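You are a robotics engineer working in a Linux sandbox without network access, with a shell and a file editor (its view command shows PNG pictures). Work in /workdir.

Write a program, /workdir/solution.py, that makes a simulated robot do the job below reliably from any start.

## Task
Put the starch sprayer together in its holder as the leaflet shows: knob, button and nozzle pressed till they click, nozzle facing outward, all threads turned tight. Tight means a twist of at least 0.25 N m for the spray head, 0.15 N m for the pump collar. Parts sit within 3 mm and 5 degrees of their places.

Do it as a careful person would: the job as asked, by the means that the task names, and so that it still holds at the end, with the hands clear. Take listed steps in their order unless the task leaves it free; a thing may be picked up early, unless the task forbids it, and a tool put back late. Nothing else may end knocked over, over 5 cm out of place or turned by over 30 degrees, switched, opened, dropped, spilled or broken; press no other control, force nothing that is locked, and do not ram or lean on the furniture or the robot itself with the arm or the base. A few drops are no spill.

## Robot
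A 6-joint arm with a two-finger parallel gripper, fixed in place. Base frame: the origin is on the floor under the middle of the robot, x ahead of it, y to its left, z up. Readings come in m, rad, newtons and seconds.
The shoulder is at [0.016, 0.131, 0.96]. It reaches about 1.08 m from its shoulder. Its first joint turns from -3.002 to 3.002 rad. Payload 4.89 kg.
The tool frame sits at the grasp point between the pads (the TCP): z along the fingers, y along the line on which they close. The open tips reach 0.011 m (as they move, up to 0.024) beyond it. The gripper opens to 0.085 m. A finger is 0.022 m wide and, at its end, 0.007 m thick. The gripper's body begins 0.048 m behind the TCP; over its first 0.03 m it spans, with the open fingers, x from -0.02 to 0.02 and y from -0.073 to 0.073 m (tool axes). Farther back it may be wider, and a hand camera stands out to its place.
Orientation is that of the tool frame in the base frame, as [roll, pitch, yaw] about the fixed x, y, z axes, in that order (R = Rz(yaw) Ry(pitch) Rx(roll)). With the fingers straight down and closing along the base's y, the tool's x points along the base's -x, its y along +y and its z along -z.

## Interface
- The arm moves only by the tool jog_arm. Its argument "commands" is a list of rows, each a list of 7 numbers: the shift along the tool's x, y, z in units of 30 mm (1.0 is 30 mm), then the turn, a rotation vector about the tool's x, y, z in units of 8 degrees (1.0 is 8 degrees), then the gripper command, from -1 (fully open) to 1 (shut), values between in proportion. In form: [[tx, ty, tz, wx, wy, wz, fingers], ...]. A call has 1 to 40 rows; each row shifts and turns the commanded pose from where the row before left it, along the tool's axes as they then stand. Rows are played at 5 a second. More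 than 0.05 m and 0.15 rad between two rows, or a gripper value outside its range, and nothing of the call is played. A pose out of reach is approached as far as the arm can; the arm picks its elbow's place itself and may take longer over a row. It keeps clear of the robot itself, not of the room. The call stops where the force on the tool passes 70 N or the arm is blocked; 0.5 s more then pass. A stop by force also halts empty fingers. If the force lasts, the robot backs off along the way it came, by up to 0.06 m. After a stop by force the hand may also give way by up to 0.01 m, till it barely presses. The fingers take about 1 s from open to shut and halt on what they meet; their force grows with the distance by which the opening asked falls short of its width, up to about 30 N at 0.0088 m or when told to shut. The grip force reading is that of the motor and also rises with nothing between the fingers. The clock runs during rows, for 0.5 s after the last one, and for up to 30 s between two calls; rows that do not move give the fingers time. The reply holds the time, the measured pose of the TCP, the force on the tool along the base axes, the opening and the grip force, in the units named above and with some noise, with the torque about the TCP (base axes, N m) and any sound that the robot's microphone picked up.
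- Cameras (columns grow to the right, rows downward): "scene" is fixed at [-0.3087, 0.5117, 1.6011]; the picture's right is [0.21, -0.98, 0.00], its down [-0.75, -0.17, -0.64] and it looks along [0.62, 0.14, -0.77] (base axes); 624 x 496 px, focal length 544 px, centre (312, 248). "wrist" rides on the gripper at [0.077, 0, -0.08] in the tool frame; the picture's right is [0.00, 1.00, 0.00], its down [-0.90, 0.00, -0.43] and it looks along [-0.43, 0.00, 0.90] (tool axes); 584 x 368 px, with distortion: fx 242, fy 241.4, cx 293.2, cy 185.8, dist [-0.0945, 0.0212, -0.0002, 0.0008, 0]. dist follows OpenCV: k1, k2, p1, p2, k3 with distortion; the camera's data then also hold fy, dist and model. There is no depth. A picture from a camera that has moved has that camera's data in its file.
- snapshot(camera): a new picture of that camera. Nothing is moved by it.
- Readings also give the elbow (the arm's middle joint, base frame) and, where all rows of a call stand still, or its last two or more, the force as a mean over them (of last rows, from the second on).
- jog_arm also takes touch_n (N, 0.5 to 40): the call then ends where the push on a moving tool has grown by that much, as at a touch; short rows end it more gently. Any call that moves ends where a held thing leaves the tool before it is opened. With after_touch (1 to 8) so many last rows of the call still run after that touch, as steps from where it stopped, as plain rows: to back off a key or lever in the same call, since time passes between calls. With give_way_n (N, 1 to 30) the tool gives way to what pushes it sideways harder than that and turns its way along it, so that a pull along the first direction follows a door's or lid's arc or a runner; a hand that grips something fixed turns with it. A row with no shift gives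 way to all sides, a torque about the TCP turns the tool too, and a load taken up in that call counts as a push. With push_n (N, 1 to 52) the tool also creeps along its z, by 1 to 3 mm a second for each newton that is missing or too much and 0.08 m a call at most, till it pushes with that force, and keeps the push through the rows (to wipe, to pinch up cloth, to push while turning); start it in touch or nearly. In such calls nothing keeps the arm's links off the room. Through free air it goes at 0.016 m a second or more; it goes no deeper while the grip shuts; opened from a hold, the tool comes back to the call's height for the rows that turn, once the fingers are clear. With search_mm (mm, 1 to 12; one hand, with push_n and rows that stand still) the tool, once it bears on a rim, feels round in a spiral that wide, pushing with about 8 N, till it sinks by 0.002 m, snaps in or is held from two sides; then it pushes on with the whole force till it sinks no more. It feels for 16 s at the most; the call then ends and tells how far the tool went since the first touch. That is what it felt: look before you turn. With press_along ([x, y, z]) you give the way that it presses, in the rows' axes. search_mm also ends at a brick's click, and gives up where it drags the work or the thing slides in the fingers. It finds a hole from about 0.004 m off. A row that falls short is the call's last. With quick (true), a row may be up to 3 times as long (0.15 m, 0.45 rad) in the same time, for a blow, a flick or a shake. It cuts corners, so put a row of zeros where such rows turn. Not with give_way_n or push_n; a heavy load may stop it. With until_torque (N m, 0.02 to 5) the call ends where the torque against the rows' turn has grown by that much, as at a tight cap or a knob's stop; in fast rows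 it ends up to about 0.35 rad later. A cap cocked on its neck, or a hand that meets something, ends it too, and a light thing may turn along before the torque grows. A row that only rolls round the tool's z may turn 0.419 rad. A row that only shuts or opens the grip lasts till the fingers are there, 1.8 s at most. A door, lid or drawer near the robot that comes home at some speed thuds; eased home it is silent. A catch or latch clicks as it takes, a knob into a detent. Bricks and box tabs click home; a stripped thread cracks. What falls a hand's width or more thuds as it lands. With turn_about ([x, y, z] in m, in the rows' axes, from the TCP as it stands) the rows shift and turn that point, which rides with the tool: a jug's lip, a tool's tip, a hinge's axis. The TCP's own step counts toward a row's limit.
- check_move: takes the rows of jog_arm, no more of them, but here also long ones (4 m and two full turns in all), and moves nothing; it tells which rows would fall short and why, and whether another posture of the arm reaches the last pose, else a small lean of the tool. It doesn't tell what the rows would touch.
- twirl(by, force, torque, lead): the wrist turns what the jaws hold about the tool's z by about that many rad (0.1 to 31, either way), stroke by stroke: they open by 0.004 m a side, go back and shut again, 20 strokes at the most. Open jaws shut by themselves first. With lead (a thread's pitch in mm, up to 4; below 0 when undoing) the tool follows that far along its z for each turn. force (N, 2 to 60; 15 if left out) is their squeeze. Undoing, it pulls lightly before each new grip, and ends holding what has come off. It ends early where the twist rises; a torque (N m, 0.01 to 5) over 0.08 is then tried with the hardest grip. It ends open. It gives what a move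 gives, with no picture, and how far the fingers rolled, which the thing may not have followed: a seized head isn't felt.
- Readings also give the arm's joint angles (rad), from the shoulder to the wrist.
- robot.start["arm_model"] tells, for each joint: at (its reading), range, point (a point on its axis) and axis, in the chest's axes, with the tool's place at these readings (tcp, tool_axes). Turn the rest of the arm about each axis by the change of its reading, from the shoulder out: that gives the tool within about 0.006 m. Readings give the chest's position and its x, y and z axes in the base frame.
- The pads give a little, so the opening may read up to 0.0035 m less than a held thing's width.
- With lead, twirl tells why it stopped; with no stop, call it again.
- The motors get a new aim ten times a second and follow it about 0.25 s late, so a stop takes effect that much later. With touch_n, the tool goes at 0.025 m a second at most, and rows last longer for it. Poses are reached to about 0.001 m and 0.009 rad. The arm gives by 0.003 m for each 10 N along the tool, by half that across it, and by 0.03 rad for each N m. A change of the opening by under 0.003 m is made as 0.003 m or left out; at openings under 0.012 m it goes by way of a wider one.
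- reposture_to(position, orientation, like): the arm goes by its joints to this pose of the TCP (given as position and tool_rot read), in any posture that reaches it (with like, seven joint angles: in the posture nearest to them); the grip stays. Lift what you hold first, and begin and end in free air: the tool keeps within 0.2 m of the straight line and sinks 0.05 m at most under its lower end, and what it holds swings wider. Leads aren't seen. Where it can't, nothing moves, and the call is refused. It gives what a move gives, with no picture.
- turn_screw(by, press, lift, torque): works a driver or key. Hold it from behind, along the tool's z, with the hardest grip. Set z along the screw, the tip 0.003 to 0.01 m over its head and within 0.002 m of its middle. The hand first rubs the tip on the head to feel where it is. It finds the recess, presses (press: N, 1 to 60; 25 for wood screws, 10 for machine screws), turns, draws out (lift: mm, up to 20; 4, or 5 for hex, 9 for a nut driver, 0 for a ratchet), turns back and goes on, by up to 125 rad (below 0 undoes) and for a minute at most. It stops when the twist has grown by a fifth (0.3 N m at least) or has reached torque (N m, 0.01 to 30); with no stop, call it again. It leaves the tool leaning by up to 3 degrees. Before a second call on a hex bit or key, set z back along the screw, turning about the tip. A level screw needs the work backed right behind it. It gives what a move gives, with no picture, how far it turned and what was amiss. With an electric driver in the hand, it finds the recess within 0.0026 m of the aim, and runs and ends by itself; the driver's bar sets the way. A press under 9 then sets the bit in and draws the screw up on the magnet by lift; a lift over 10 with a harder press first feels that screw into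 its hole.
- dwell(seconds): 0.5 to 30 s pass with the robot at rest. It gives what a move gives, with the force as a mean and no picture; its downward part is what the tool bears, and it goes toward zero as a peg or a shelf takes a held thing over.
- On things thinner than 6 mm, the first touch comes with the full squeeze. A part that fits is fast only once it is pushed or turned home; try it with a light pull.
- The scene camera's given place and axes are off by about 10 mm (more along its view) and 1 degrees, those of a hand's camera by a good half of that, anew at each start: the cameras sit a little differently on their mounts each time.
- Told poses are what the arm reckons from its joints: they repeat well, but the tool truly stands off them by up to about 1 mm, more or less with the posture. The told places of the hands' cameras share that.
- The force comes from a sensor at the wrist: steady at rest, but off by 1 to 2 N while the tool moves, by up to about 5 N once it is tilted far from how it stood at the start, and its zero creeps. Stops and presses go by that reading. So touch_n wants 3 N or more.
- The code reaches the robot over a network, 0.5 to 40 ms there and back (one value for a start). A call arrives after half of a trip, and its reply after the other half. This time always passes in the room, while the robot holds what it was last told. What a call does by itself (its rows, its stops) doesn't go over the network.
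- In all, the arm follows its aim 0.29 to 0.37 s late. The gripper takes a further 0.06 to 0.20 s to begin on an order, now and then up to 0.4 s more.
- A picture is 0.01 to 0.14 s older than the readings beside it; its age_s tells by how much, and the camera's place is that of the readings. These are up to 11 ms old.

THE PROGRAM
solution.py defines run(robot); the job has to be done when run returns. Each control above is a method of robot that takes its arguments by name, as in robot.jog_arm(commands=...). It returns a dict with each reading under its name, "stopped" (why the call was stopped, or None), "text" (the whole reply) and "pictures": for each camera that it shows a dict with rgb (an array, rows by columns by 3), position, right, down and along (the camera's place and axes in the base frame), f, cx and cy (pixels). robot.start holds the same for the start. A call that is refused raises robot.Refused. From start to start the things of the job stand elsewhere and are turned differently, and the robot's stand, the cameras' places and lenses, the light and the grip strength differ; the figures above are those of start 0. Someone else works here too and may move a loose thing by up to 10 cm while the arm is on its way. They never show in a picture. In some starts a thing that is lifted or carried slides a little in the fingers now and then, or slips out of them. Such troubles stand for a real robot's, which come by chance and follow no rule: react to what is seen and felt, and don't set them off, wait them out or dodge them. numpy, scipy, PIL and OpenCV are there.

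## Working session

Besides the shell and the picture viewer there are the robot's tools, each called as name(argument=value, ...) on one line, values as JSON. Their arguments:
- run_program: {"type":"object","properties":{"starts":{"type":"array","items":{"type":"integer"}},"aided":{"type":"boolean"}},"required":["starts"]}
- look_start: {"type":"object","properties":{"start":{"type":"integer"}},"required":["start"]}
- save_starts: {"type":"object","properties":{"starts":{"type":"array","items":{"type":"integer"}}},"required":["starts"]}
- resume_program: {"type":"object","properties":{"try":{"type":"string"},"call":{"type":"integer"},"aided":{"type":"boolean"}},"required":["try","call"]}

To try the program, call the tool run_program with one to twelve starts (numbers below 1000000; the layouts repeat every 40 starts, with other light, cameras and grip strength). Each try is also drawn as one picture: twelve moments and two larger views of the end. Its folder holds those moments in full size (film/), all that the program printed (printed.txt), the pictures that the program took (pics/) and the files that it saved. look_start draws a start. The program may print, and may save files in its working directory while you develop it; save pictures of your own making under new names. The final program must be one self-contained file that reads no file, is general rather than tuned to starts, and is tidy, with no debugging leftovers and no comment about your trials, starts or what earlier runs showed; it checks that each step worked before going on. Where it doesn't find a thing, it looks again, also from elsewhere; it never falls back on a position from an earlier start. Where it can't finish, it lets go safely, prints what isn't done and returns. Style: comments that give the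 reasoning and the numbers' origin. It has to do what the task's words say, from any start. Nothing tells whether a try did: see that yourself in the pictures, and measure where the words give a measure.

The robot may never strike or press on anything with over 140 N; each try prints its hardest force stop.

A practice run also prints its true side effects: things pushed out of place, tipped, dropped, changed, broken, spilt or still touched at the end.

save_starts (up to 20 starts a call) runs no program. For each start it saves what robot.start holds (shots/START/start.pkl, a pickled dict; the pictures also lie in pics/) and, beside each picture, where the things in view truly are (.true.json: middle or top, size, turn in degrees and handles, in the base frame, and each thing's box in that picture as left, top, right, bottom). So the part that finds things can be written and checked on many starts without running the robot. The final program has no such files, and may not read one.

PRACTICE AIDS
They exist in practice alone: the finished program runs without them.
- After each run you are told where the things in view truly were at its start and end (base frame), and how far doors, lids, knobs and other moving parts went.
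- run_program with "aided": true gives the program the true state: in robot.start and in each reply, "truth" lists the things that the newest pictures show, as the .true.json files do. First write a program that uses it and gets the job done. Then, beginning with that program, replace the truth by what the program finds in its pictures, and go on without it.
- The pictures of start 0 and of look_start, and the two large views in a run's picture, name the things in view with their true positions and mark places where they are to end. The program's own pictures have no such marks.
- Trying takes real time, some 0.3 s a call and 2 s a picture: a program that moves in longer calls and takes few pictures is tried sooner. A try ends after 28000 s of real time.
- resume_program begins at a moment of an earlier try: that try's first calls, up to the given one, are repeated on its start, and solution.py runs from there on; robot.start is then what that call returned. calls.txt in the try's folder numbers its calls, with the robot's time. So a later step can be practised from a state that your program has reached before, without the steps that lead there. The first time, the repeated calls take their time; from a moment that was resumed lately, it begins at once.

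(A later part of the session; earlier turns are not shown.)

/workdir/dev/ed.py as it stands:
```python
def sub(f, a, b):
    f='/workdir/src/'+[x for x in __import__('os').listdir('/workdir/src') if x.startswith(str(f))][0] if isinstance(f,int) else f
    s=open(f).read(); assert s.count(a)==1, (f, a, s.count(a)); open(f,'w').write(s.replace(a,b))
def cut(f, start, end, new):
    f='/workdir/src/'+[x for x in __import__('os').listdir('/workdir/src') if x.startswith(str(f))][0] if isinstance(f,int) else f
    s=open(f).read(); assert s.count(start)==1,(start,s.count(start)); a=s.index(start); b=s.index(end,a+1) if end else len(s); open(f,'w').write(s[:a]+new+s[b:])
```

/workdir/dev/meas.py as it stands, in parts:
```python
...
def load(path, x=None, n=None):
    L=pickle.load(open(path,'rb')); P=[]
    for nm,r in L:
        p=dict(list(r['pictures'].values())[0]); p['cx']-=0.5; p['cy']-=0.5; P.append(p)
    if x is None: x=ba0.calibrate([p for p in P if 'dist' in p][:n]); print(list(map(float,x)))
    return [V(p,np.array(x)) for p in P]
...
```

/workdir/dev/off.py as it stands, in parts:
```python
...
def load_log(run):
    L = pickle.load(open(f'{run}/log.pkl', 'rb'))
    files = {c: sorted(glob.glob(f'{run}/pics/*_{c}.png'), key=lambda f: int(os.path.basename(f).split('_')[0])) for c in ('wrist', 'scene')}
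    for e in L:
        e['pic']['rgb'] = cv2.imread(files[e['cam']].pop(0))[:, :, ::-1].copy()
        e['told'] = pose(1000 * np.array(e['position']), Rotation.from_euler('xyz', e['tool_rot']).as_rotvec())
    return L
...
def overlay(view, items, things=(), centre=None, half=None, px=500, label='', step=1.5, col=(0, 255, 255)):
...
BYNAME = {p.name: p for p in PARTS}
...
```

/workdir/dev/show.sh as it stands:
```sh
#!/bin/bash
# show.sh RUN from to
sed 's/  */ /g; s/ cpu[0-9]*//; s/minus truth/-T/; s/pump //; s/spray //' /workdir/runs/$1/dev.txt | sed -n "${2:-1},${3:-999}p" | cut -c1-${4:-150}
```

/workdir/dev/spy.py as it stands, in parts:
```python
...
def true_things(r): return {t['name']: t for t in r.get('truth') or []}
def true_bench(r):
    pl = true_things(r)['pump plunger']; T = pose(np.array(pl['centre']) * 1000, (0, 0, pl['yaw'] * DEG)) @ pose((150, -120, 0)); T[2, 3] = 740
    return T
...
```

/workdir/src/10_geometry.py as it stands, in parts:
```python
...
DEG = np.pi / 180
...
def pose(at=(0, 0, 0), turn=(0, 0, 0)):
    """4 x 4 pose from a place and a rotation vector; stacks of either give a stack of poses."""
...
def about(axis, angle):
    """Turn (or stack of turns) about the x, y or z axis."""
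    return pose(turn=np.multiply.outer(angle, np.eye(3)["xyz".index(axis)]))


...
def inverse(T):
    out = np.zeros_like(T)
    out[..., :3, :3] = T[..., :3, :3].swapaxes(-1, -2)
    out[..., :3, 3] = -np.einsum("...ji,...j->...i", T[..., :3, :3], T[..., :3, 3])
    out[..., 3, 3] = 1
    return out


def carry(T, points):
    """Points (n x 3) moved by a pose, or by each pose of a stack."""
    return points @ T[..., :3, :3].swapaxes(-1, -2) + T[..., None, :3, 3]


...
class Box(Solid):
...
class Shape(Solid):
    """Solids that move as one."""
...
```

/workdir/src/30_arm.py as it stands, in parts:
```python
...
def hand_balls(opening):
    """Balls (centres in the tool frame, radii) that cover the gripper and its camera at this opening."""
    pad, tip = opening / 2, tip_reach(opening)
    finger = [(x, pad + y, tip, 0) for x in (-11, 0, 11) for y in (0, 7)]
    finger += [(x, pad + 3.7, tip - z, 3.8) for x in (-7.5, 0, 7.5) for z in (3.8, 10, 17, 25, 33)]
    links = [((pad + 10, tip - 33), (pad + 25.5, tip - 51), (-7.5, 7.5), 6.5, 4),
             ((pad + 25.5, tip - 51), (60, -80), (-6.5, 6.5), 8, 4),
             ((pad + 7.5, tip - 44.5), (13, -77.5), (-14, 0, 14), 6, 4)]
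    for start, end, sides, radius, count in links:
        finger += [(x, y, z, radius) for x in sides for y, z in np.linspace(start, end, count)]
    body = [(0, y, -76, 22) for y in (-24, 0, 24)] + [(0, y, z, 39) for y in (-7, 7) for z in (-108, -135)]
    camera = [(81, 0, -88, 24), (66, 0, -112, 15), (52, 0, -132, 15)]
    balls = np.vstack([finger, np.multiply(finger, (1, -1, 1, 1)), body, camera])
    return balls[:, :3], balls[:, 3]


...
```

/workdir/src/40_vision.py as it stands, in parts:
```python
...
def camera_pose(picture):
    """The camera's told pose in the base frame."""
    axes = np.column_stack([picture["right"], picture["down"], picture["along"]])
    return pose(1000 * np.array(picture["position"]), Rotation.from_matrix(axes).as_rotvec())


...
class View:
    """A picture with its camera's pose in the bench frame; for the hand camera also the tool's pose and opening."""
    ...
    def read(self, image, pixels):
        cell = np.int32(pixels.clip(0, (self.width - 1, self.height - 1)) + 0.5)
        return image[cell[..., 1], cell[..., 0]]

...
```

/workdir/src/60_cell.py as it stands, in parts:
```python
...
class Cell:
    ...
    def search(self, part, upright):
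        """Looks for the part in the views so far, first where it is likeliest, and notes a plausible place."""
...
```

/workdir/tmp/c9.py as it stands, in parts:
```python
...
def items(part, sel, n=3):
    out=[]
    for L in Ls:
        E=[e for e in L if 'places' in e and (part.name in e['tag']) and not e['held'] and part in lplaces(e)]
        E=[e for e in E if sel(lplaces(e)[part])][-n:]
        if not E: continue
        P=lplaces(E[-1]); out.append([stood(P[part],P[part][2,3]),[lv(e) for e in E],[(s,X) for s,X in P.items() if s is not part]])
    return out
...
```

View /workdir/tmp/e2.png

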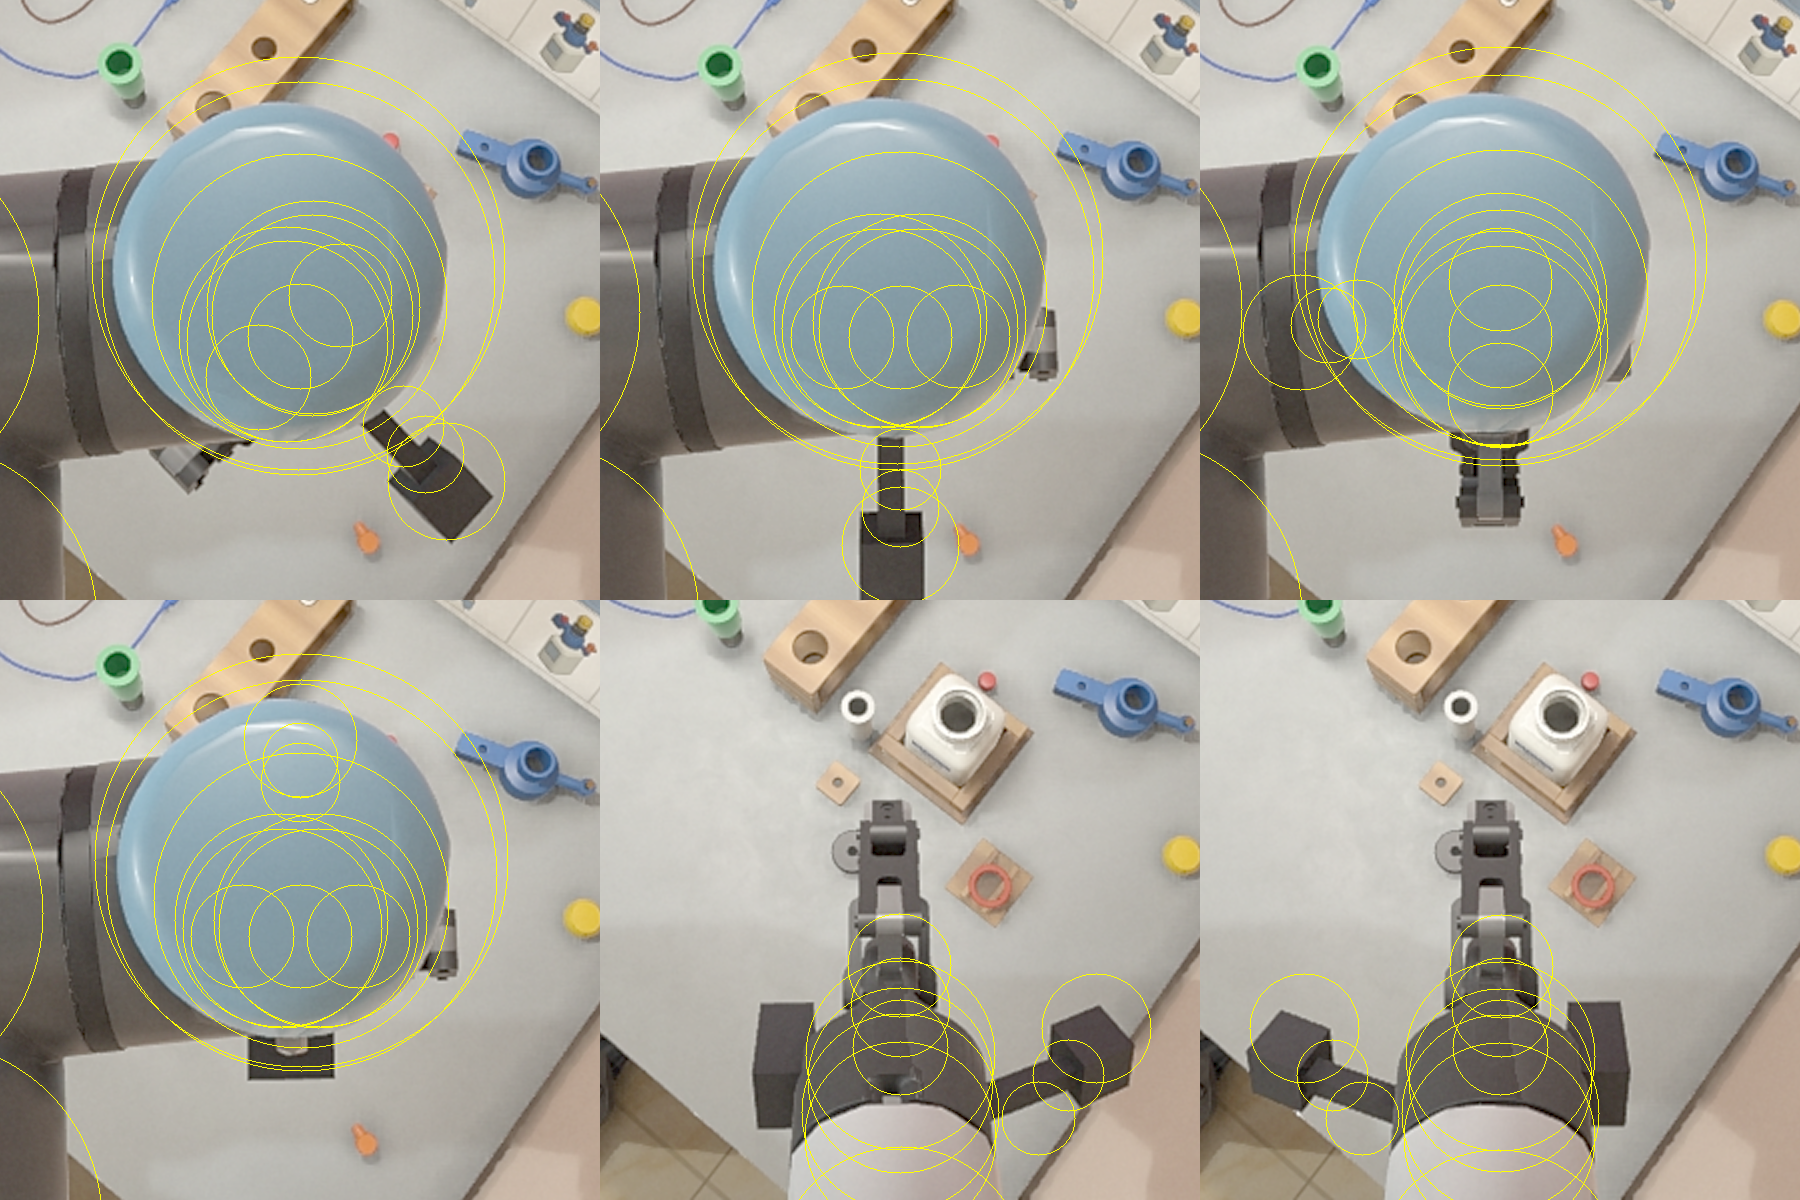

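```bash
cd /workdir; cat > tmp/e3.py <<'EOF'
exec(open('/workdir/dev/off.py').read())
L=[e for e in load_log('runs/026_start238') if e['cam']=='scene'][1:]
# camera correction from the fixture
e=L[4]; v=View(e['pic'],camera_pose(e['pic']))
box=Shape(Box((-56,-16,-142),(-30,16,-112)))
ims=[]
for k in (3,4,5):
    e=L[k]; cam=camera_pose(e['pic'])@pose((4.0,0,0)); v=View(e['pic'],cam)
    v.rgb=255*(v.rgb/255)**0.5
    c=carry(e['told'],np.array([[0,0,-110.]]))[0]
    ims.append(overlay(v,[(box,e['told']),(Shape(Box((-11,42.5,-20),(11,49.5,11)),Box((-11,-49.5,-20),(11,-42.5,11))),e['told'])],centre=c,half=125,px=640))
cv2.imwrite('tmp/e2.png',np.hstack(ims))
EOF
timeout 100 python3 tmp/e3.py; ls runs/*/pics/*scene.png | grep -v 000_ | cut -d/ -f2 | uniq -c
```

```text
      1 004_start36
      6 006_start1
      5 007_start1
      4 008_start1
     26 009_start1
     26 010_start1
     15 011_start41
      7 012_start41
     22 013_start41
     17 014_start81
      6 026_start238
```

View /workdir/tmp/e2.png

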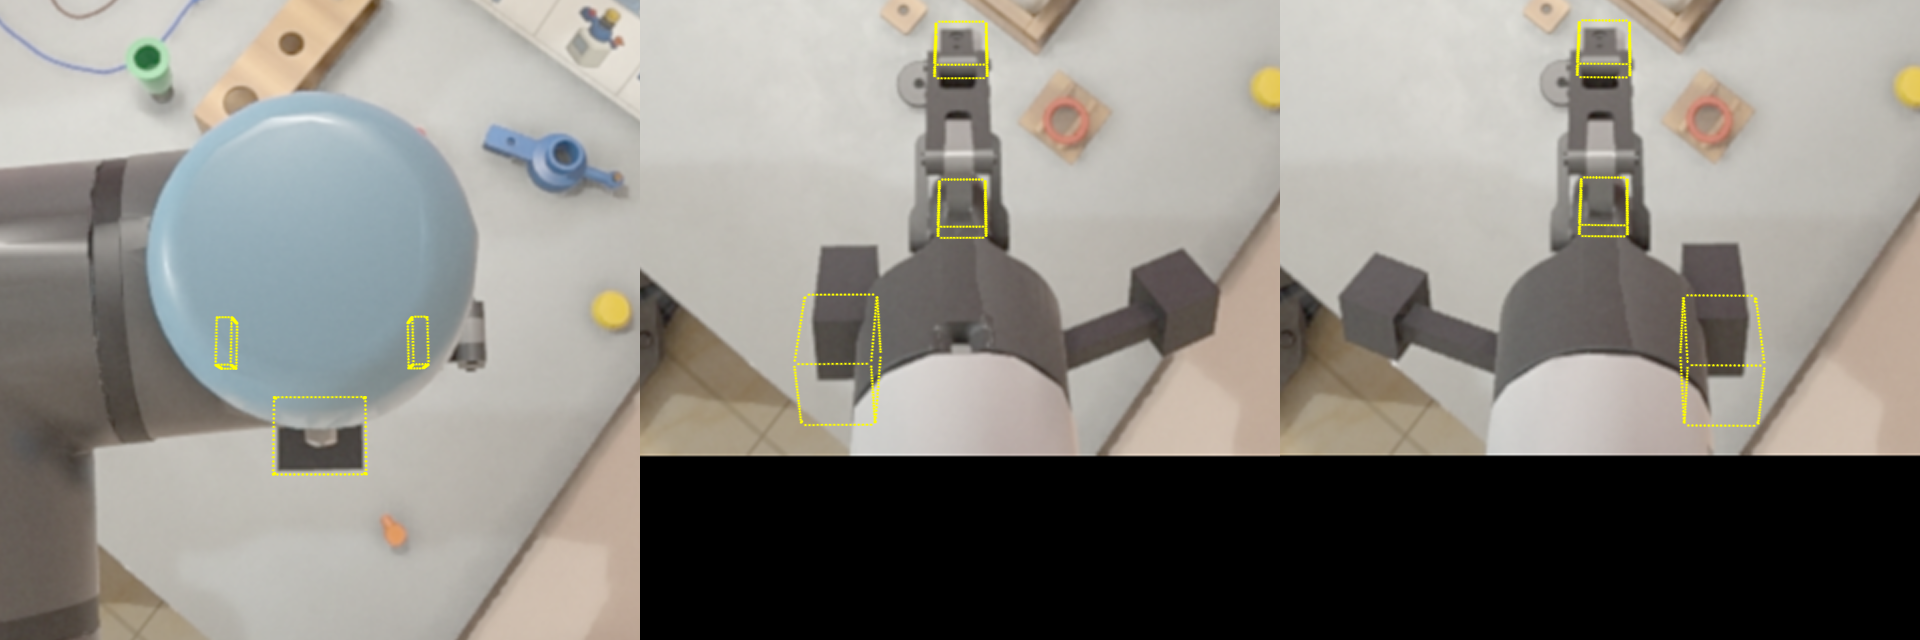

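```bash
cd /workdir; cat > tmp/e3.py <<'EOF'
exec(open('/workdir/dev/off.py').read())
L=[e for e in load_log('runs/026_start238') if e['cam']=='scene'][1:]
box=Shape(Box((-52,-15.5,-117),(-28,15.5,-84)))
cambox=Shape(Box((-13,-14,-14),(13,14,14),pose((81,0,-90))@about('y',-25.5*DEG)))
ims=[]
def add(e,dx):
    cam=camera_pose(e['pic'])@pose((dx,0,0)); v=View(e['pic'],cam)
    v.rgb=255*(v.rgb/255)**0.5
    c=carry(e['told'],np.array([[0,0,-90.]]))[0]
    ims.append(overlay(v,[(box,e['told']),(cambox,e['told']),(Shape(Box((-11,42.5,-20),(11,49.5,11)),Box((-11,-49.5,-20),(11,-42.5,11))),e['told'])],centre=c,half=125,px=600))
for k in (3,4,5): add(L[k],4.5)
for s in (3,11,22):
    st=pickle.load(open(f'shots/{s}/start.pkl','rb'))
    add(dict(pic=st['pictures']['scene'],told=pose(1000*np.array(st['position']),Rotation.from_euler('xyz',st['tool_rot']).as_rotvec())),0)
cv2.imwrite('tmp/e2.png',np.vstack([np.hstack(ims[:3]),np.hstack(ims[3:])]))
EOF
timeout 100 python3 tmp/e3.py
```

```text
(no output)
```

View /workdir/tmp/e2.png

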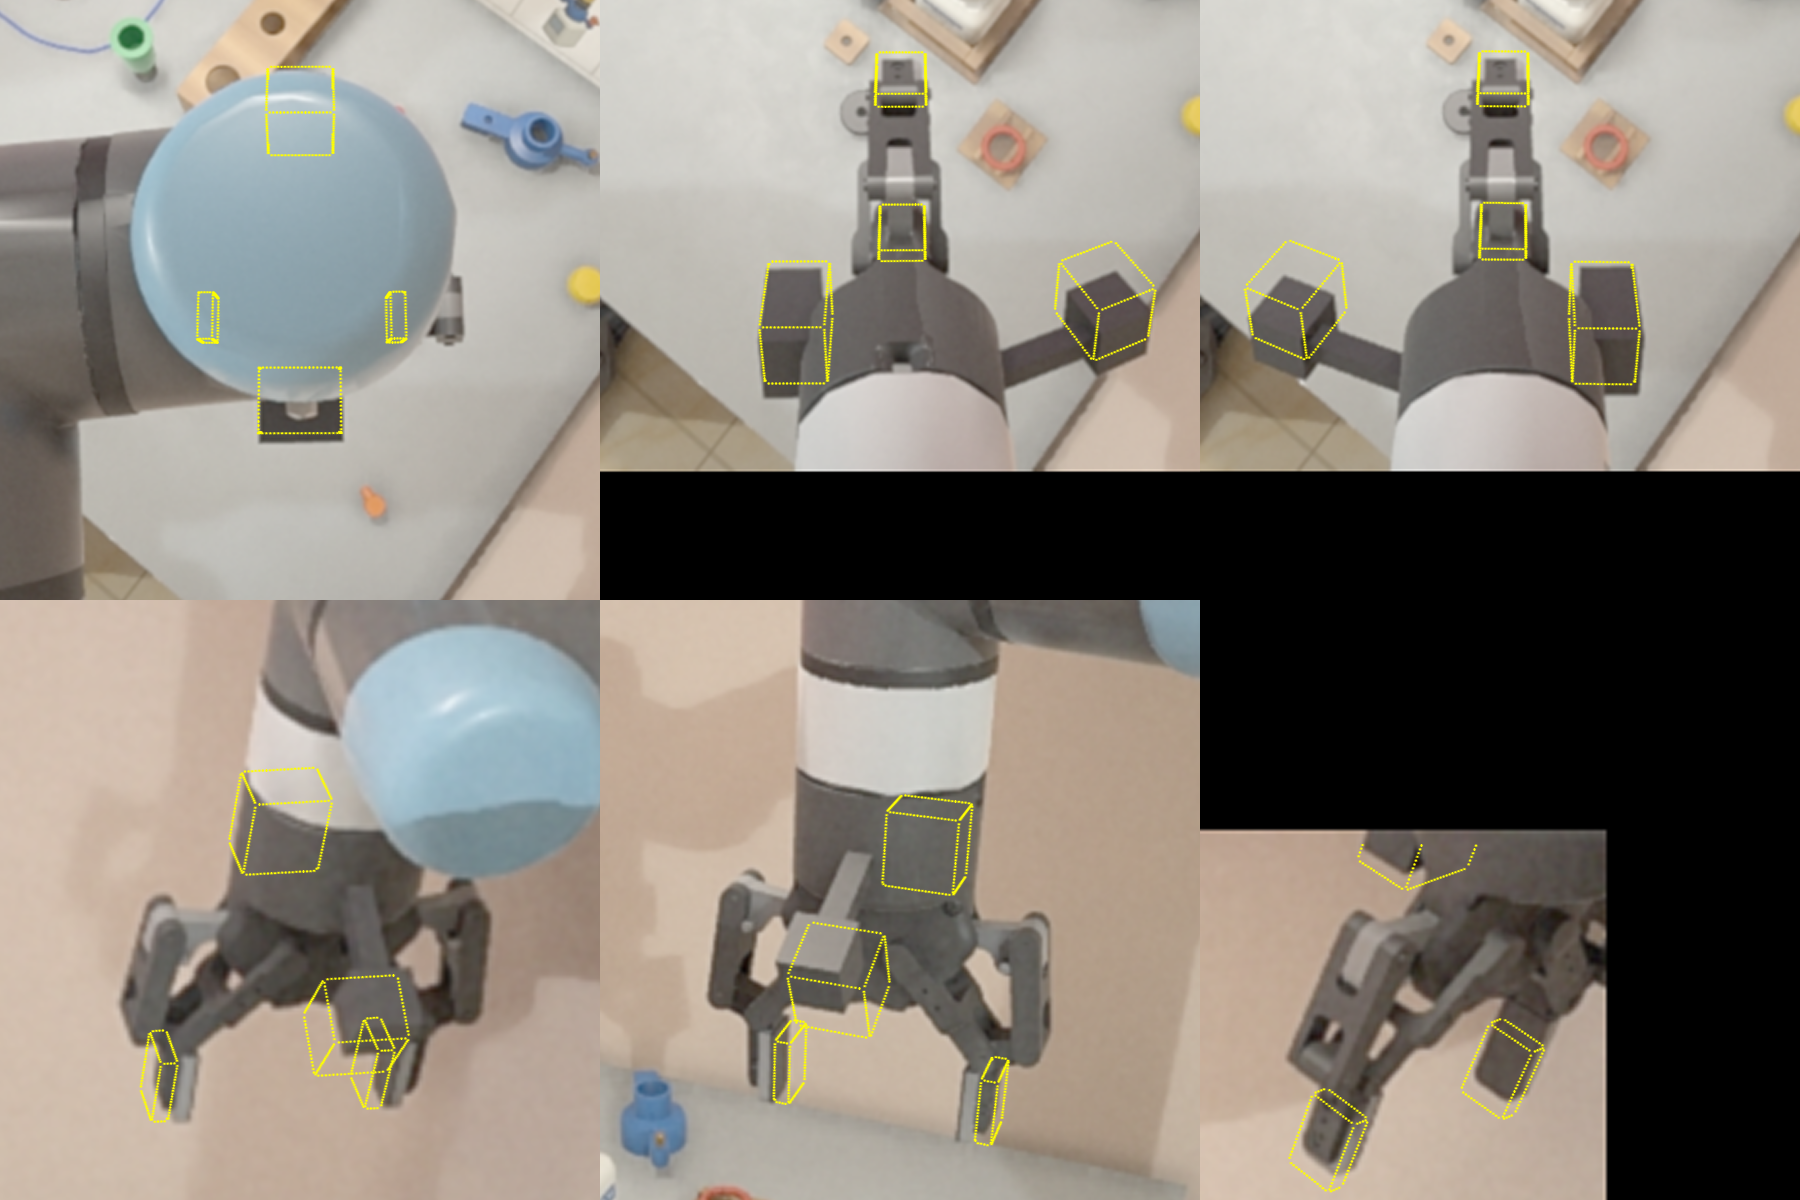

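```bash
cd /workdir; cat > tmp/ed1.py <<'EOF'
exec(open('/workdir/dev/ed.py').read())
sub(30,'''    camera = [(81, 0, -88, 24), (66, 0, -112, 15), (52, 0, -132, 15)]
    balls = np.vstack([finger, np.multiply(finger, (1, -1, 1, 1)), body, camera])''','''    camera = [(81, 0, -92, 25), (66, 0, -112, 15), (52, 0, -128, 15)]
    block = [(x, y, z, 7) for x in (-48, -36) for y in (-12, 0, 12) for z in (-88, -102, -116)] + [(-40, 0, -138, 10)]
    balls = np.vstack([finger, np.multiply(finger, (1, -1, 1, 1)), body, camera, block])''')
sub(30,'"""Balls (centres in the tool frame, radii) that cover the gripper and its camera at this opening."""','''"""Balls (centres in the tool frame, radii) that cover the gripper at this opening, with its camera and the block
    on its other side, as the scene camera shows them."""''')
EOF
python3 tmp/ed1.py
cat > tmp/e4.py <<'EOF'
exec(open('/workdir/dev/off.py').read())
run='runs/025_start46'
L=pickle.load(open(run+'/log.pkl','rb')); C=pickle.load(open(run+'/calls.pkl','rb'))
e=[e for e in L if 'camera' in e][-1]; bench=pose(1000*np.array(e['position']),Rotation.from_euler('xyz',e['tool_rot']).as_rotvec())@inverse(e['tool'])
last=None
for e in L:
    t=true_things(e); p=t.get('blue plug'); b=t.get('pump barrel')
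    cur=(p and (tuple(carry(inverse(bench),1000*np.array([p['centre']]))[0].round()),p['yaw']))
    if p and cur!=last: print(e['n'],e['tag'],cur, b and (carry(inverse(bench),1000*np.array([b['centre']]))[0].round(),b['tilt'],b['yaw'])); last=cur
print([t for t in L[0]['truth'] if 'plug' in t['name'] or 'lead' in t['name']])
EOF
timeout 100 python3 tmp/e4.py; grep -n "barrel" runs/025_start46/dev.txt | cut -c1-170
```

```text
5 find_the_bench  ((np.float64(-275.0), np.float64(66.0), np.float64(5.0)), -45.0) (array([-267.,  -23.,   44.]), 0, -7.0)
234 take_stock  ((np.float64(-272.0), np.float64(66.0), np.float64(5.0)), -46.0) (array([-287.,   71.,   12.]), 88, -47.0)
355 check_grip  ((np.float64(-266.0), np.float64(65.0), np.float64(5.0)), -16.0) (array([-140., -229.,   72.]), 3, -12.0)
[]
3:[33 42s cpu15] stock 9 tube:-181,-171,-0/0 ring:108,-79,13/0 head:106,120,0/0 barrel:-268,-23,0/0 plunger:-150,120,6/0 collar:101,-182,0/0 knob:137,3,0/0 button:-15,-10
45:[217 373s cpu26] inspect pump barrel -267.8 -22.3 0.0 0.0 -0.0 46.5 q 0.37 | minus truth [-0.4  0.4  1.1] tilt 0/0 yaw 46/38
46:[217 373s cpu26] pick pump barrel tilt 0 cost 2.2 open 48 w 30
48:[230 394s cpu26] pick TROUBLE the pump barrel left the fingers
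50:[249 420s cpu31] stock 6 barrel:-285,27,17/91
51:[264 443s cpu32] inspect pump barrel -287.2 27.1 16.2 -34.4 107.3 106.0 q 0.25 | minus truth [0.3 2.  3.4] tilt 91/88 yaw -180/-2
53:[264 443s cpu35] pick pump barrel tilt 10 cost 13.4 open 40 w 22
55:[273 464s cpu35] pick TROUBLE the fingers met something on their way to the pump barrel
56:[273 464s cpu35] restage TROUBLE the fingers met something on their way to the pump barrel
59:[303 504s cpu37] inspect pump barrel -290.3 27.2 17.8 -72.0 -70.7 -68.8 q 0.15 | minus truth [0.6 2.  3.4] tilt 93/88 yaw 90/-2
61:[303 504s cpu41] pick pump barrel tilt 20 cost 18.0 open 40 w 22
62:[309 517s cpu41] pick TROUBLE the pump barrel is not under the hand as expected
63:[309 517s cpu41] restage TROUBLE the pump barrel is not under the hand as expected
66:[339 557s cpu44] inspect pump barrel -291.2 27.5 14.9 -71.4 -68.9 -70.4 q 0.19 | minus truth [0.5 2.4 1.9] tilt 91/88 yaw 91/-2
68:[339 557s cpu48] pick pump barrel tilt 20 cost 18.1 open 33 w 22
74:[376 611s cpu49] inspect pump barrel -137.8 -229.2 0.0 0.0 0.0 -39.9 q 0.50 | minus truth [-0.4 -0.   1.1] tilt 0/0 yaw -40/33
75:[376 611s cpu50] pick pump barrel tilt 0 cost 2.2 open 48 w 30
83:[409 670s cpu51] inspect pump barrel -0.1 -0.1 64.7 0.3 -0.0 0.0 q 0.58 | minus truth [ 0.1 -0.2  0.8] tilt 0/0 yaw 0/24
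```

```bash
cd /workdir; cat > tmp/e5.py <<'EOF'
exec(open('/workdir/dev/off.py').read())
import collections
D=collections.defaultdict(list)
for s in range(40):
    t=json.load(open(f'shots/{s}/pics/000_scene.true.json'))
    th=t if isinstance(t,list) else t.get('things') or list(t.values())[0]
    r=dict(truth=th)
    try: b=true_bench(r)
    except Exception as e: continue
    for x in th:
        if x['name'] not in BYNAME:
            c=carry(inverse(b),1000*np.array([x.get('centre') or x.get('top')]))[0]
            D[x['name'],round(c[0]/25)].append(np.r_[c,1000*np.array(x.get('size',[0,0,0]))])
for k,v in sorted(D.items()):
    v=np.array(v); print(k,len(v),v.mean(0).round(),v.std(0).round(1))
EOF
timeout 100 python3 tmp/e5.py; python3 - <<'EOF'
import cv2,glob,numpy as np
fs=sorted(glob.glob('/workdir/runs/025_start46/pics/*wrist.png'))
import pickle
L=[e for e in pickle.load(open('/workdir/runs/025_start46/log.pkl','rb')) if e['cam']=='wrist']
sel=[f for f,e in zip(fs,L) if 255<e['n']<345 and ('inspect' in e['tag'] or 'pick' in e['tag'])][-6:]
ims=[cv2.imread(f) for f in sel]
cv2.imwrite('/workdir/tmp/e2.png',np.vstack([np.hstack(ims[:3]),np.hstack(ims[3:6])]))
EOF
```

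```text
('blue plug', -11) 9 [-275.   66.    6.   12.   12.   46.] [0.2 0.2 0.  0.  0.  0. ]
('brown lead', -15) 12 [-375.   -7.    3.    0.    0.    0.] [0.2 0.4 0.  0.  0.  0. ]
('brown plug', -16) 5 [-409.   66.    6.   12.   12.   46.] [0.2 0.2 0.  0.  0.  0. ]
('brown plug', -14) 9 [-341.   66.    6.   12.   12.   46.] [0.2 0.4 0.  0.  0.  0. ]
('starch bottle', 0) 20 [ -0.  -0.  63.  72.  72. 115.] [0.2 0.2 0.  0.  0.  0. ]
('yellow lead', -20) 7 [-500.   -6.    3.    0.    0.    0.] [0.3 0.2 0.  0.  0.  0. ]
('yellow plug', -21) 4 [-534.   66.    6.   12.   12.   46.] [0.3 0.1 0.  0.  0.  0. ]
('yellow plug', -19) 6 [-466.   66.    6.   12.   12.   46.] [0.2 0.2 0.  0.  0.  0. ]
```

View /workdir/tmp/e2.png

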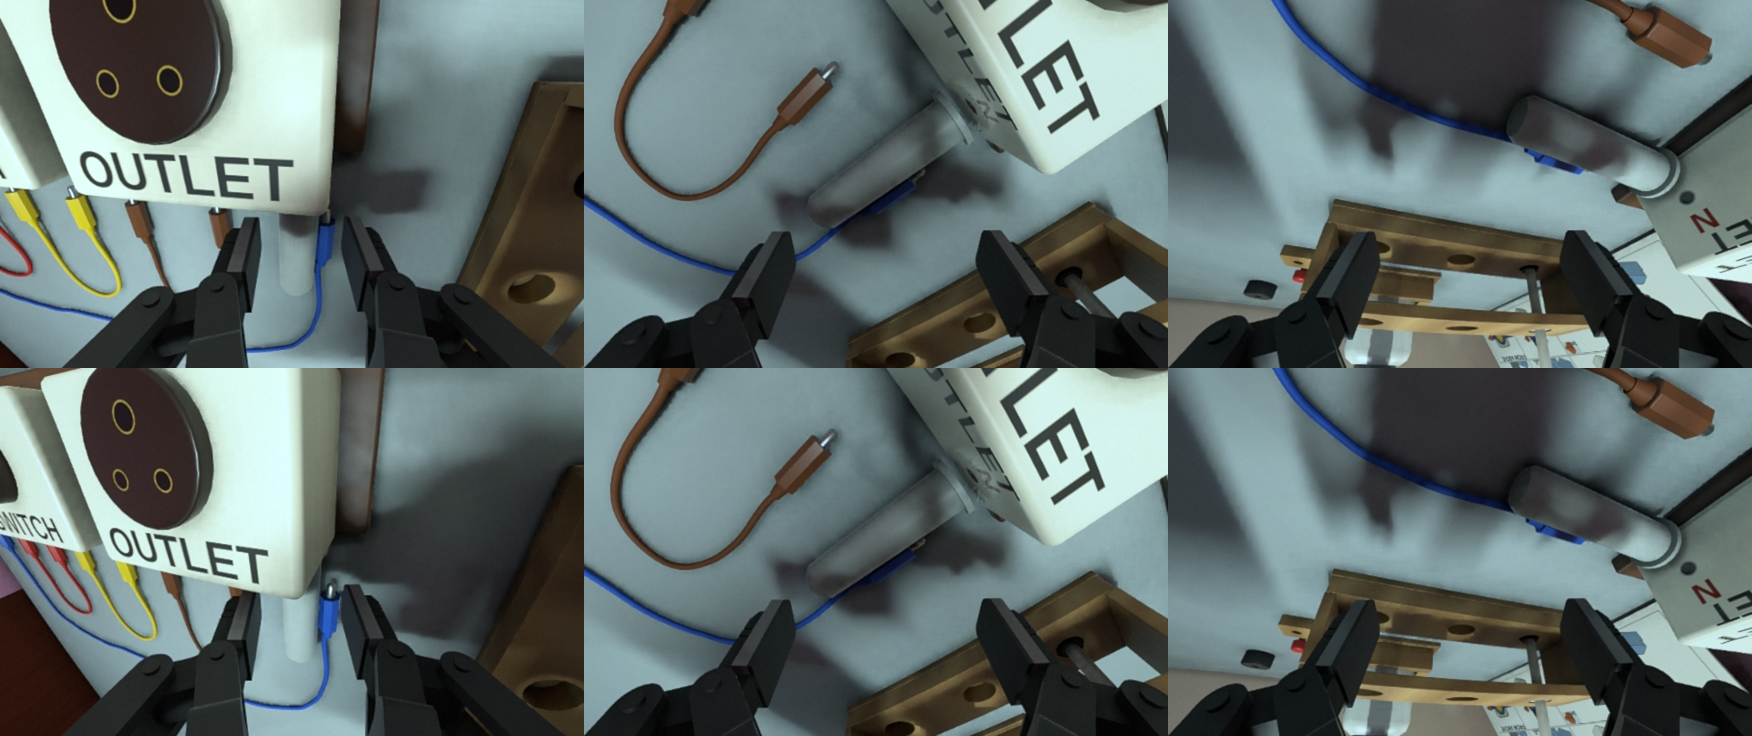

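```bash
cd /workdir; cat tmp/b1.py | head -40; grep -n -B3 -A12 "feel" runs/025_start235/dev.txt | sed 's/  */ /g; s/ cpu[0-9]*//' | cut -c1-150 | head -120
```

```text
exec(open('/workdir/dev/off.py').read())
class R: pass
for s in [int(a) for a in sys.argv[1:]] or range(40):
    d=pickle.load(open(f'shots/{s}/start.pkl','rb')); tr={'truth':json.load(open(f'shots/{s}/pics/000_scene.true.json'))['things']}
    r=R(); r.start=d; job=Job(r); job.arm.bench=true_bench(tr); job.places.update(true_places(tr,job.arm.bench))
    job.places[LEAFLET]={13:pose((21,177,0)),15:pose((-19,185,0),(0,0,-5.4*DEG))}.get(s,pose((20,219,0)))
    o=f'{s:2d}'; t=time.time()
    for st in STEPS:
        p=st.part; T=squared(p,job.places[p]); g=choose_grasp(job.arm,p,T,seat_goals(st,job.places),job.things(p))
        if g: o+=f' {p.name.split()[1][:4]} {g.cost:4.1f}/{lean(T@g.tool@DOWN)/DEG:2.0f}/{g.opening-g.width:2.0f}'
        else: o+=f' {p.name.split()[1][:4]} NONE      '
        job.places[p]=seat(st,job.places)
    print(o,'%.0fs'%(time.time()-t),flush=True)
9-[59 86s] insert
10-[63 90s] grip change [ 0.5 -0.2 0. ] [-0. -0. -0.] | minus truth [-1.9 1. -1.4] tilt 0/0 yaw -15/114
11-[71 110s] approach False [ 1. 0.1 39.2] F [0.1 0.1 0.5] part [ 1.2 0.3 63.6]
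12: feel 4 17s [-2.5 -1.8 -0.4] 
13-[76 132s] approach False [ 0.2 0.3 39.9] F [-0.4 0.1 0.7] part [ 0.3 1.5 64.3]
14: feel 4 17s [-1.6 -3.7 -0.5] 
15-[81 154s] approach False [-0.1 -0.1 39.5] F [-0.5 0.4 0.6] part [ 0.4 0.8 63.9]
16: feel 6 18s [ 0.1 4. -40.2] it sank and bears again, or is held from two sides; 
17-[82 172s] lower True part [-0.3 2.8 23.7]
18-[93 182s] bottle 1.5 0.5 0.1 -0.1 -0.1 -0.0 true [ 2. 0.2 64.2]
19-[93 182s] inspect dip tube 0.7 0.3 11.7 -0.8 0.3 -0.0 q 0.59 | minus truth [-1.1 -0.6 -1. ] tilt 1/0 yaw -0/117
20-[104 195s] inspect sealing ring 110.8 -84.3 13.0 0.0 0.0 170.3 q 0.61 | minus truth [-0.9 -0.5 -1.2] tilt 0/0 yaw 170/0
21-[104 195s] pick sealing ring tilt 0 cost 5.6 open 23 w 12
22-[112 208s] approach True [ 0. 0.6 -0.9] F [-0.1 0.4 0.2]
23-[115 212s] held 11.2
24-[115 212s] insert
25-[119 215s] grip change [-0.2 0.2 0. ] [-0. 0. -0.] | minus truth [-0.8 0.2 -1.8] tilt 0/0 yaw 15/11
26-[124 221s] approach True [-0.5 -0.2 -0.2] F [0.3 0.4 0.4] part [ 0.9 0.4 119.4]
27-[124 221s] lower True part [ 0.9 0.4 119.4]
28-[134 233s] bottle 0.9 -0.1 -0.0 -0.2 -0.1 0.0 true [ 2. 0.2 64.2]
--
49-[212 390s] insert
50-[216 394s] grip change [-0.5 -0.1 -0. ] [0. 0. 0.] | minus truth [-0.9 0.4 -1.6] tilt 0/0 yaw -0/33
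51-[221 401s] approach False [-0. 0.3 79.5] F [-0.2 0.1 0.4] part [7.000e-01 1.000e-01 1.465e+02]
52: feel 4 10s [ -0.8 0.4 -75.7] 
53-[226 416s] approach True [0.4 0.1 0. ] F [ 0.1 -0.1 -0.5] part [-0. 1.7 67. ]
54-[226 416s] lower True part [-0. 1.7 67. ]
55-[236 427s] bottle 0.4 0.2 0.5 -0.1 -0.1 0.2 true [ 1.3 1. 64.2] head -0.5 0.6 102.5 -0.1 0.2 -2.2
56-[236 427s] inspect pump barrel -0.8 -0.1 64.1 -0.5 0.5 0.0 q 0.42 | minus truth [-1.7 -0.6 -1.5] tilt 1/0 yaw -0/32
57-[246 436s] inspect pump plunger -149.4 119.8 6.0 -0.0 0.0 -0.0 q 0.40 | minus truth [-0.6 -1.2 -1.1] tilt 0/0 yaw -0/0
58-[246 436s] pick pump plunger tilt 0 cost 1.0 open 27 w 9
59-[253 447s] approach True [ 0.1 -0.1 -0.3] F [0.1 0.1 0.6]
60-[256 451s] held 8.8
61-[256 451s] insert
62-[260 454s] grip change [-0.5 0.2 -0.5] [-1. -1.4 -0. ] | minus truth [-0.4 0.5 -0.3] tilt 2/0 yaw -15/-15
63-[265 461s] approach False [ 0.3 -0.3 86.3] F [-0.4 -0.1 0.9] part [-1.000e-01 1.000e-01 1.558e+02]
64: feel 4 17s [-2.3 2.6 -0.3] 
65-[270 483s] approach False [-0. -0.4 85.9] F [-0.7 0.6 0.4] part [ 0.2 1.4 155.4]
66: feel 4 17s [-2.3 1.8 -0.4] 
67-[275 505s] approach False [-0. 0.2 85.8] F [-0.2 0.1 0.2] part [-1.000e-01 4.000e-01 1.553e+02]
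68: feel 6 17s [-1.1 5.4 -0.8] 
69-[280 526s] approach False [ 0.1 0.2 85.5] F [-0. 0.3 0.4] part [1.00e-01 6.00e-01 1.55e+02]
70: feel 4 17s [-1.7 1. -0.2] 
71-[282 544s] lower False part [ -3.2 1.1 155.4]
72-[283 545s] insert TROUBLE the pump plunger catches 81 mm over its seat
73-[283 545s] recover
74-[283 545s] put_down
75-[287 550s] grip change [ 5.9 -0. -0. ] [0.8 6.9 0.1] | minus truth [-0.6 0.4 -1.4] tilt 7/9 yaw -20/-15
76-[290 554s] approach False [0.1 0.1 1.3] F [-0.2 0.2 -0.1] part [-140.3 -230.2 0.3]
77-[311 578s] stock 6 plunger:-140,-230,0/0
78-[326 594s] inspect pump plunger -140.9 -232.2 0.0 -0.0 0.0 -19.8 q 0.27 | minus truth [-1.7 -0.4 -1.1] tilt 0/0 yaw -20/-14
79-[326 594s] pick pump plunger tilt 0 cost 1.3 open 27 w 9
80-[333 603s] approach True [ 0.4 0.2 -0.8] F [-0.6 0.7 -0.7]
81-[336 607s] held 8.8
82-[336 607s] insert
--
107-[439 815s] insert
108-[443 819s] grip change [ 5.7 -0. 0. ] [-0. -0. -0.] | minus truth [-4.2 -2.1 3.6] tilt 0/4 yaw 30/-69
109-[448 825s] approach False [ 0.5 0.2 15.5] F [-1. -0.3 0.2] part [ 0.9 2.3 182.9]
110: feel 4 17s [ 0.6 -0.1 -0.1] 
111-[453 847s] approach False [-0.4 0.1 15.5] F [-0.5 -0.1 -0.3] part [ 0.3 2.1 182.9]
112: feel 4 17s [-0.1 0.7 -0.2] 
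113-[458 869s] approach False [-0.3 0.3 15.4] F [ 0.1 -0.3 0.2] part [1.000e-01 2.100e+00 1.828e+02]
114: feel 6 17s [-3.4 -4.4 0.1] 
115-[463 891s] approach False [-0.2 -0.3 15.2] F [-0.3 0.1 -0.2] part [ 0.3 1.7 182.6]
116: feel 4 17s [-0.1 0.1 -0.2] 
117-[465 909s] lower False part [ 0.4 1.6 184.4]
118-[466 910s] insert TROUBLE the pump knob catches 12 mm over its seat
119-[466 910s] recover
120-[466 910s] put_down
121-[471 915s] grip change [-0.6 0.1 1.6] [ 0.3 0.3 -0. ] | minus truth [-4. -1.4 2. ] tilt 1/3 yaw 20/-79
122-[474 918s] approach False [-0.7 0.1 5.1] F [-0.6 -0.1 -0.6] part [ 19.4 -229.8 4.1]
123-[496 945s] stock 6 knob:19,-230,4/0
124-[511 962s] inspect pump knob 22.1 -228.4 0.0 -0.0 0.0 -105.5 q 0.42 | minus truth [-1.2 0.4 -0.7] tilt 0/0 yaw -105/-79
125-[511 962s] pick pump knob tilt 0 cost 1.3 open 54 w 36
126-[519 972s] approach True [ 0. -0.8 -0.6] F [-0.3 -0.3 -0.3]
127-[522 977s] held 36.1
128-[522 977s] insert
--
139-[568 1035s] insert
140-[573 1043s] grip change [-0.5 0. -0. ] [ 0. -0. -0.] | minus truth [-1.3 -0.1 -1. ] tilt 0/1 yaw 90/92
141-[578 1050s] approach False [0.3 1.2 8.8] F [-0.2 -0.4 0.7] part [-48.5 5.1 128. ]
142: feel 4 4s [ 0.1 -1.1 -6.5] it sank and bears again, or is held from two sides; 
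143-[579 1054s] lower True part [-48.9 4. 121.5]
144-[582 1057s] push 10 2 F [-2.8 -2.3 8.9] part [-49.4 3.8 120.3]
145-[592 1069s] bottle 1.7 0.1 -0.3 -0.1 -0.1 -0.5 true [ 2. 1.7 64.2] head 0.7 0.6 101.7 -0.1 0.2 -2.9
146-[592 1069s] inspect thumb button -48.9 4.2 119.9 3.4 -1.6 -0.0 q 0.66 | minus truth [-1. -0.1 -2. ] tilt 4/0 yaw -0/93
147-[602 1080s] inspect spray nozzle -69.6 143.8 0.0 -0.0 0.0 93.3 q 0.66 | minus truth [-1. -0.4 -0.7] tilt 0/0 yaw 93/93
148-[602 1080s] pick spray nozzle tilt 0 cost 4.9 open 30 w 18
149-[610 1094s] approach True [-0.5 0.7 0.2] F [-0.3 -0.6 -0.1]
150-[613 1098s] held 18.7
151-[613 1098s] insert
152-[618 1105s] grip change [-0.1 0.2 0. ] [-0. -0. -0.3] | minus truth [-1.2 0.1 -1.1] tilt 0/0 yaw -3/-3
153-[623 1111s] approach True [-0.1 -0.1 1.1] F [-0.7 -0.6 3.3] part [ 55.9 -2.1 140.6]
154-[623 1111s] lower True part [ 55.9 -2.1 140.6]
```

```bash
cd /workdir; python3 - <<'EOF'
import glob,re
for f in sorted(glob.glob('runs/02[345]_*/dev.txt')):
    part=None; cur=[]; out=[]
    for l in open(f):
        m=re.search(r'\] pick (\w+ \w+) tilt',l)
        if m: part=m.group(1).split()[1]
        m=re.search(r'feel (\d) (\d+)s \[(.*?)\]',l)
        if m: v=[float(x) for x in m.group(3).split()]; cur.append('%s:%ss/%.0f'%(m.group(1),m.group(2),v[2]))
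        if ' lower ' in l:
            if cur: out.append(part+' '+' '.join(cur)+(' FAIL' if 'False' in l else ''))
            cur=[]
    print(f.split('/')[1],' | '.join(out))
EOF
```

```text
023_start205 
023_start208 
023_start210 
023_start213 
023_start214 
023_start216 
023_start225 
023_start226 
024_start227 
024_start228 
024_start235 
025_start210 barrel 4:18s/-70 | collar 4:17s/-5 | knob 4:6s/-9
025_start214 collar 4:18s/-7
025_start228 tube 4:8s/-40 | collar 4:10s/-6 | knob 4:6s/-9
025_start235 tube 4:17s/-0 4:17s/-0 6:18s/-40 | barrel 4:10s/-76 | plunger 4:17s/-0 4:17s/-0 6:17s/-1 4:17s/-0 FAIL | knob 4:17s/-0 4:17s/-0 6:17s/0 4:17s/-0 FAIL | button 4:4s/-6
025_start237 tube 4:18s/-40 | collar 4:17s/-3 4:17s/-5 | button 4:4s/-6
025_start238 barrel 4:17s/-2 4:17s/-1 6:17s/-1 4:17s/-1 FAIL | barrel 4:17s/-2 4:11s/-71 | collar 4:17s/0 4:13s/-7 6:10s/-5 4:17s/-5
025_start41 head 4:6s/-12 | collar 4:4s/-6
025_start46 tube 4:17s/0 | collar 4:17s/-0 4:5s/-6
```

```bash
cd /workdir; grep -n "barrel" runs/025_start238/dev.txt | head -3 | cut -c1-80; dev/show.sh 025_start238 62 125 150
```

```text
3:[32 44s cpu20] stock 9 tube:-237,-51,-0/0 ring:112,-89,13/0 head:115,132,-0/0 
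59:[317 527s cpu53] inspect pump barrel -78.3 -45.3 0.0 0.0 -0.0 87.1 q 0.26 | m
60:[317 527s cpu54] pick pump barrel tilt 0 cost 2.3 open 48 w 30
[328 545s] held 29.6
[328 545s] insert
[333 549s] grip change [-0.3 0. -0. ] [-0. 0. -0.] | -T [ 2. 1.3 -0.3] tilt 0/1 yaw -0/120
[338 557s] approach False [ 0.9 0.1 79.3] F [0.5 0.8 1.2] part [ 0.2 -0.7 147.1]
 feel 4 17s [-0.6 2.4 -2.1] 
[343 579s] approach False [ 0.4 0.5 77.2] F [ 0.4 -0.1 1.3] part [1.00e-01 2.30e+00 1.45e+02]
 feel 4 17s [ 1.3 1.5 -0.9] 
[348 601s] approach False [ 0.3 0.4 76.5] F [0.4 0.7 1.4] part [ 0.2 2.2 144.3]
 feel 6 17s [-6.7 -0.5 -1.2] 
[353 624s] approach False [ 0.6 -0.1 75.1] F [0.7 0.1 1.3] part [ 0.5 1.7 142.9]
 feel 4 17s [ 0.7 1.3 -1. ] 
[355 642s] lower False part [ 2.3 2.4 143.7]
[356 644s] insert TROUBLE the barrel catches 75 mm over its seat
[356 644s] recover
[356 644s] put_down
[361 649s] grip change [ 2.1 -0. -0. ] [-0. 0. -0.] | -T [ 3.9 -1.5 -4.8] tilt 0/5 yaw -20/102
[364 653s] approach True [-0.1 -0.4 -0.2] F [ 0. -0.2 0.7] part [ 20.1 -290.4 -1.2]
[385 679s] stock 6 barrel:20,-290,-1/0
[400 698s] inspect barrel 14.5 -290.5 0.0 -0.0 0.0 -21.3 q 0.23 | -T [ 0.6 -0.5 0.3] tilt 0/0 yaw -21/102
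[400 698s] pick barrel tilt 0 cost 2.5 open 48 w 30
[408 712s] approach True [-0.3 -0.3 -0.4] F [ 0.6 -0.3 1.3]
[411 717s] held 29.2
[411 717s] insert
[415 721s] grip change [-0.1 0.1 -0. ] [-0. 0. 0.] | -T [ 0.5 -0.4 0.5] tilt 0/0 yaw 15/117
[420 730s] approach False [ 0.3 0.2 79.6] F [ 0.4 -0.1 1.2] part [-4.000e-01 -1.000e-01 1.474e+02]
 feel 4 17s [-0.9 1. -2.1] 
[425 752s] approach False [ 0.1 -0.5 77.3] F [-0.1 -0.6 1.4] part [ -0.3 0.3 145.1]
 feel 4 11s [ -1. 0.7 -71.2] 
[430 768s] approach True [ 0.6 -0.2 0.7] F [0.6 0. 1. ] part [-1. 0.6 68.5]
[430 768s] lower True part [-1. 0.6 68.5]
[440 779s] bottle -0.1 -0.0 0.1 -0.2 -0.2 -1.4 true [-0.2 1. 63.2] head 0.1 0.5 102.1 -0.3 -0.0 0.5
[440 779s] inspect barrel 0.2 1.2 65.0 0.3 -0.2 0.0 q 0.45 | -T [ 0.3 -0. 0.3] tilt 0/0 yaw 0/111
[450 790s] inspect plunger -150.4 119.5 6.0 -0.0 -0.0 -0.0 q 0.32 | -T [ 0.9 -0.4 -0.1] tilt 0/0 yaw -0/0
[450 790s] pick plunger tilt 0 cost 1.0 open 27 w 9
[457 801s] approach True [-0. 0.3 -1. ] F [ 0.6 -0.5 0.5]
[460 806s] held 8.9
[460 806s] insert
[464 809s] grip change [ 0.8 -0.2 -0. ] [-0. 0. -0.] | -T [0.4 0.3 0.3] tilt 0/0 yaw -15/-15
[473 836s] approach True [0.2 0.2 1.2] F [ 0.4 -0.1 1.8] part [ 0.1 1.9 70.3]
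[473 836s] lower True part [ 0.1 1.9 70.3]
[483 847s] bottle 0.4 -0.0 0.3 -0.2 -0.3 -1.3 true [-0.2 1. 63.2] head 0.4 0.5 102.3 -0.2 -0.1 0.5
[483 847s] inspect plunger -1.0 -0.6 70.9 -0.8 0.7 -0.0 q 0.30 | -T [-0.1 -0.8 0.8] tilt 1/0 yaw -0/-15
[493 858s] inspect collar -8.5 -143.3 -0.0 0.0 0.0 -38.1 q 0.35 | -T [ 0.6 -0.3 0.1] tilt 0/0 yaw -38/-16
[493 858s] pick collar tilt 0 cost 2.4 open 58 w 40
[501 872s] approach True [ 0.5 -0.1 0.2] F [0.1 0. 0.8]
[504 877s] held 38.9
[504 877s] insert
[508 884s] insert TROUBLE the collar left the fingers
[508 884s] recover
[527 907s] stock 6 collar:7,-160,-0/0
[542 928s] inspect collar 6.7 -160.5 -0.0 0.0 0.0 20.5 q 0.43 | -T [ 0.9 -0.5 0.1] tilt 0/0 yaw 21/-15
[542 928s] pick collar tilt 0 cost 2.6 open 58 w 40
[550 942s] approach True [-0.6 0.3 0.6] F [ 0.1 -0.1 1. ]
[553 946s] held 39.6
[553 946s] insert
[557 950s] grip change [-1.2 0.1 1.3] [-0. 3.9 -0. ] | -T [-0.4 -0.7 -1.7] tilt 4/0 yaw 15/0
[563 962s] approach False [ 0.3 0.5 15.9] F [-0.2 -0. 1.3] part [ 0.5 1.6 161.2]
 feel 4 17s [0.8 0.2 0.1] 
[568 984s] approach False [ 0.3 0. 16.1] F [ 0.3 -0.4 1.6] part [ 0.6 1. 161.4]
 feel 4 13s [-3.8 2.7 -6.8] it sank and bears again, or is held from two sides; 
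[573 1001s] approach False [-0.1 -0. 9.5] F [ 0. -1.1 1. ] part [ -3.3 3.8 154.8]
 feel 6 10s [-1.3 -5. -5.1] it sank and bears again, or is held from two sides; 
[578 1015s] approach False [ 0.1 -0.1 4.1] F [-0.4 -0.6 0.9] part [ -4.5 -1.4 149.4]
 feel 4 17s [-3.4 -0.8 -4.8] 
```

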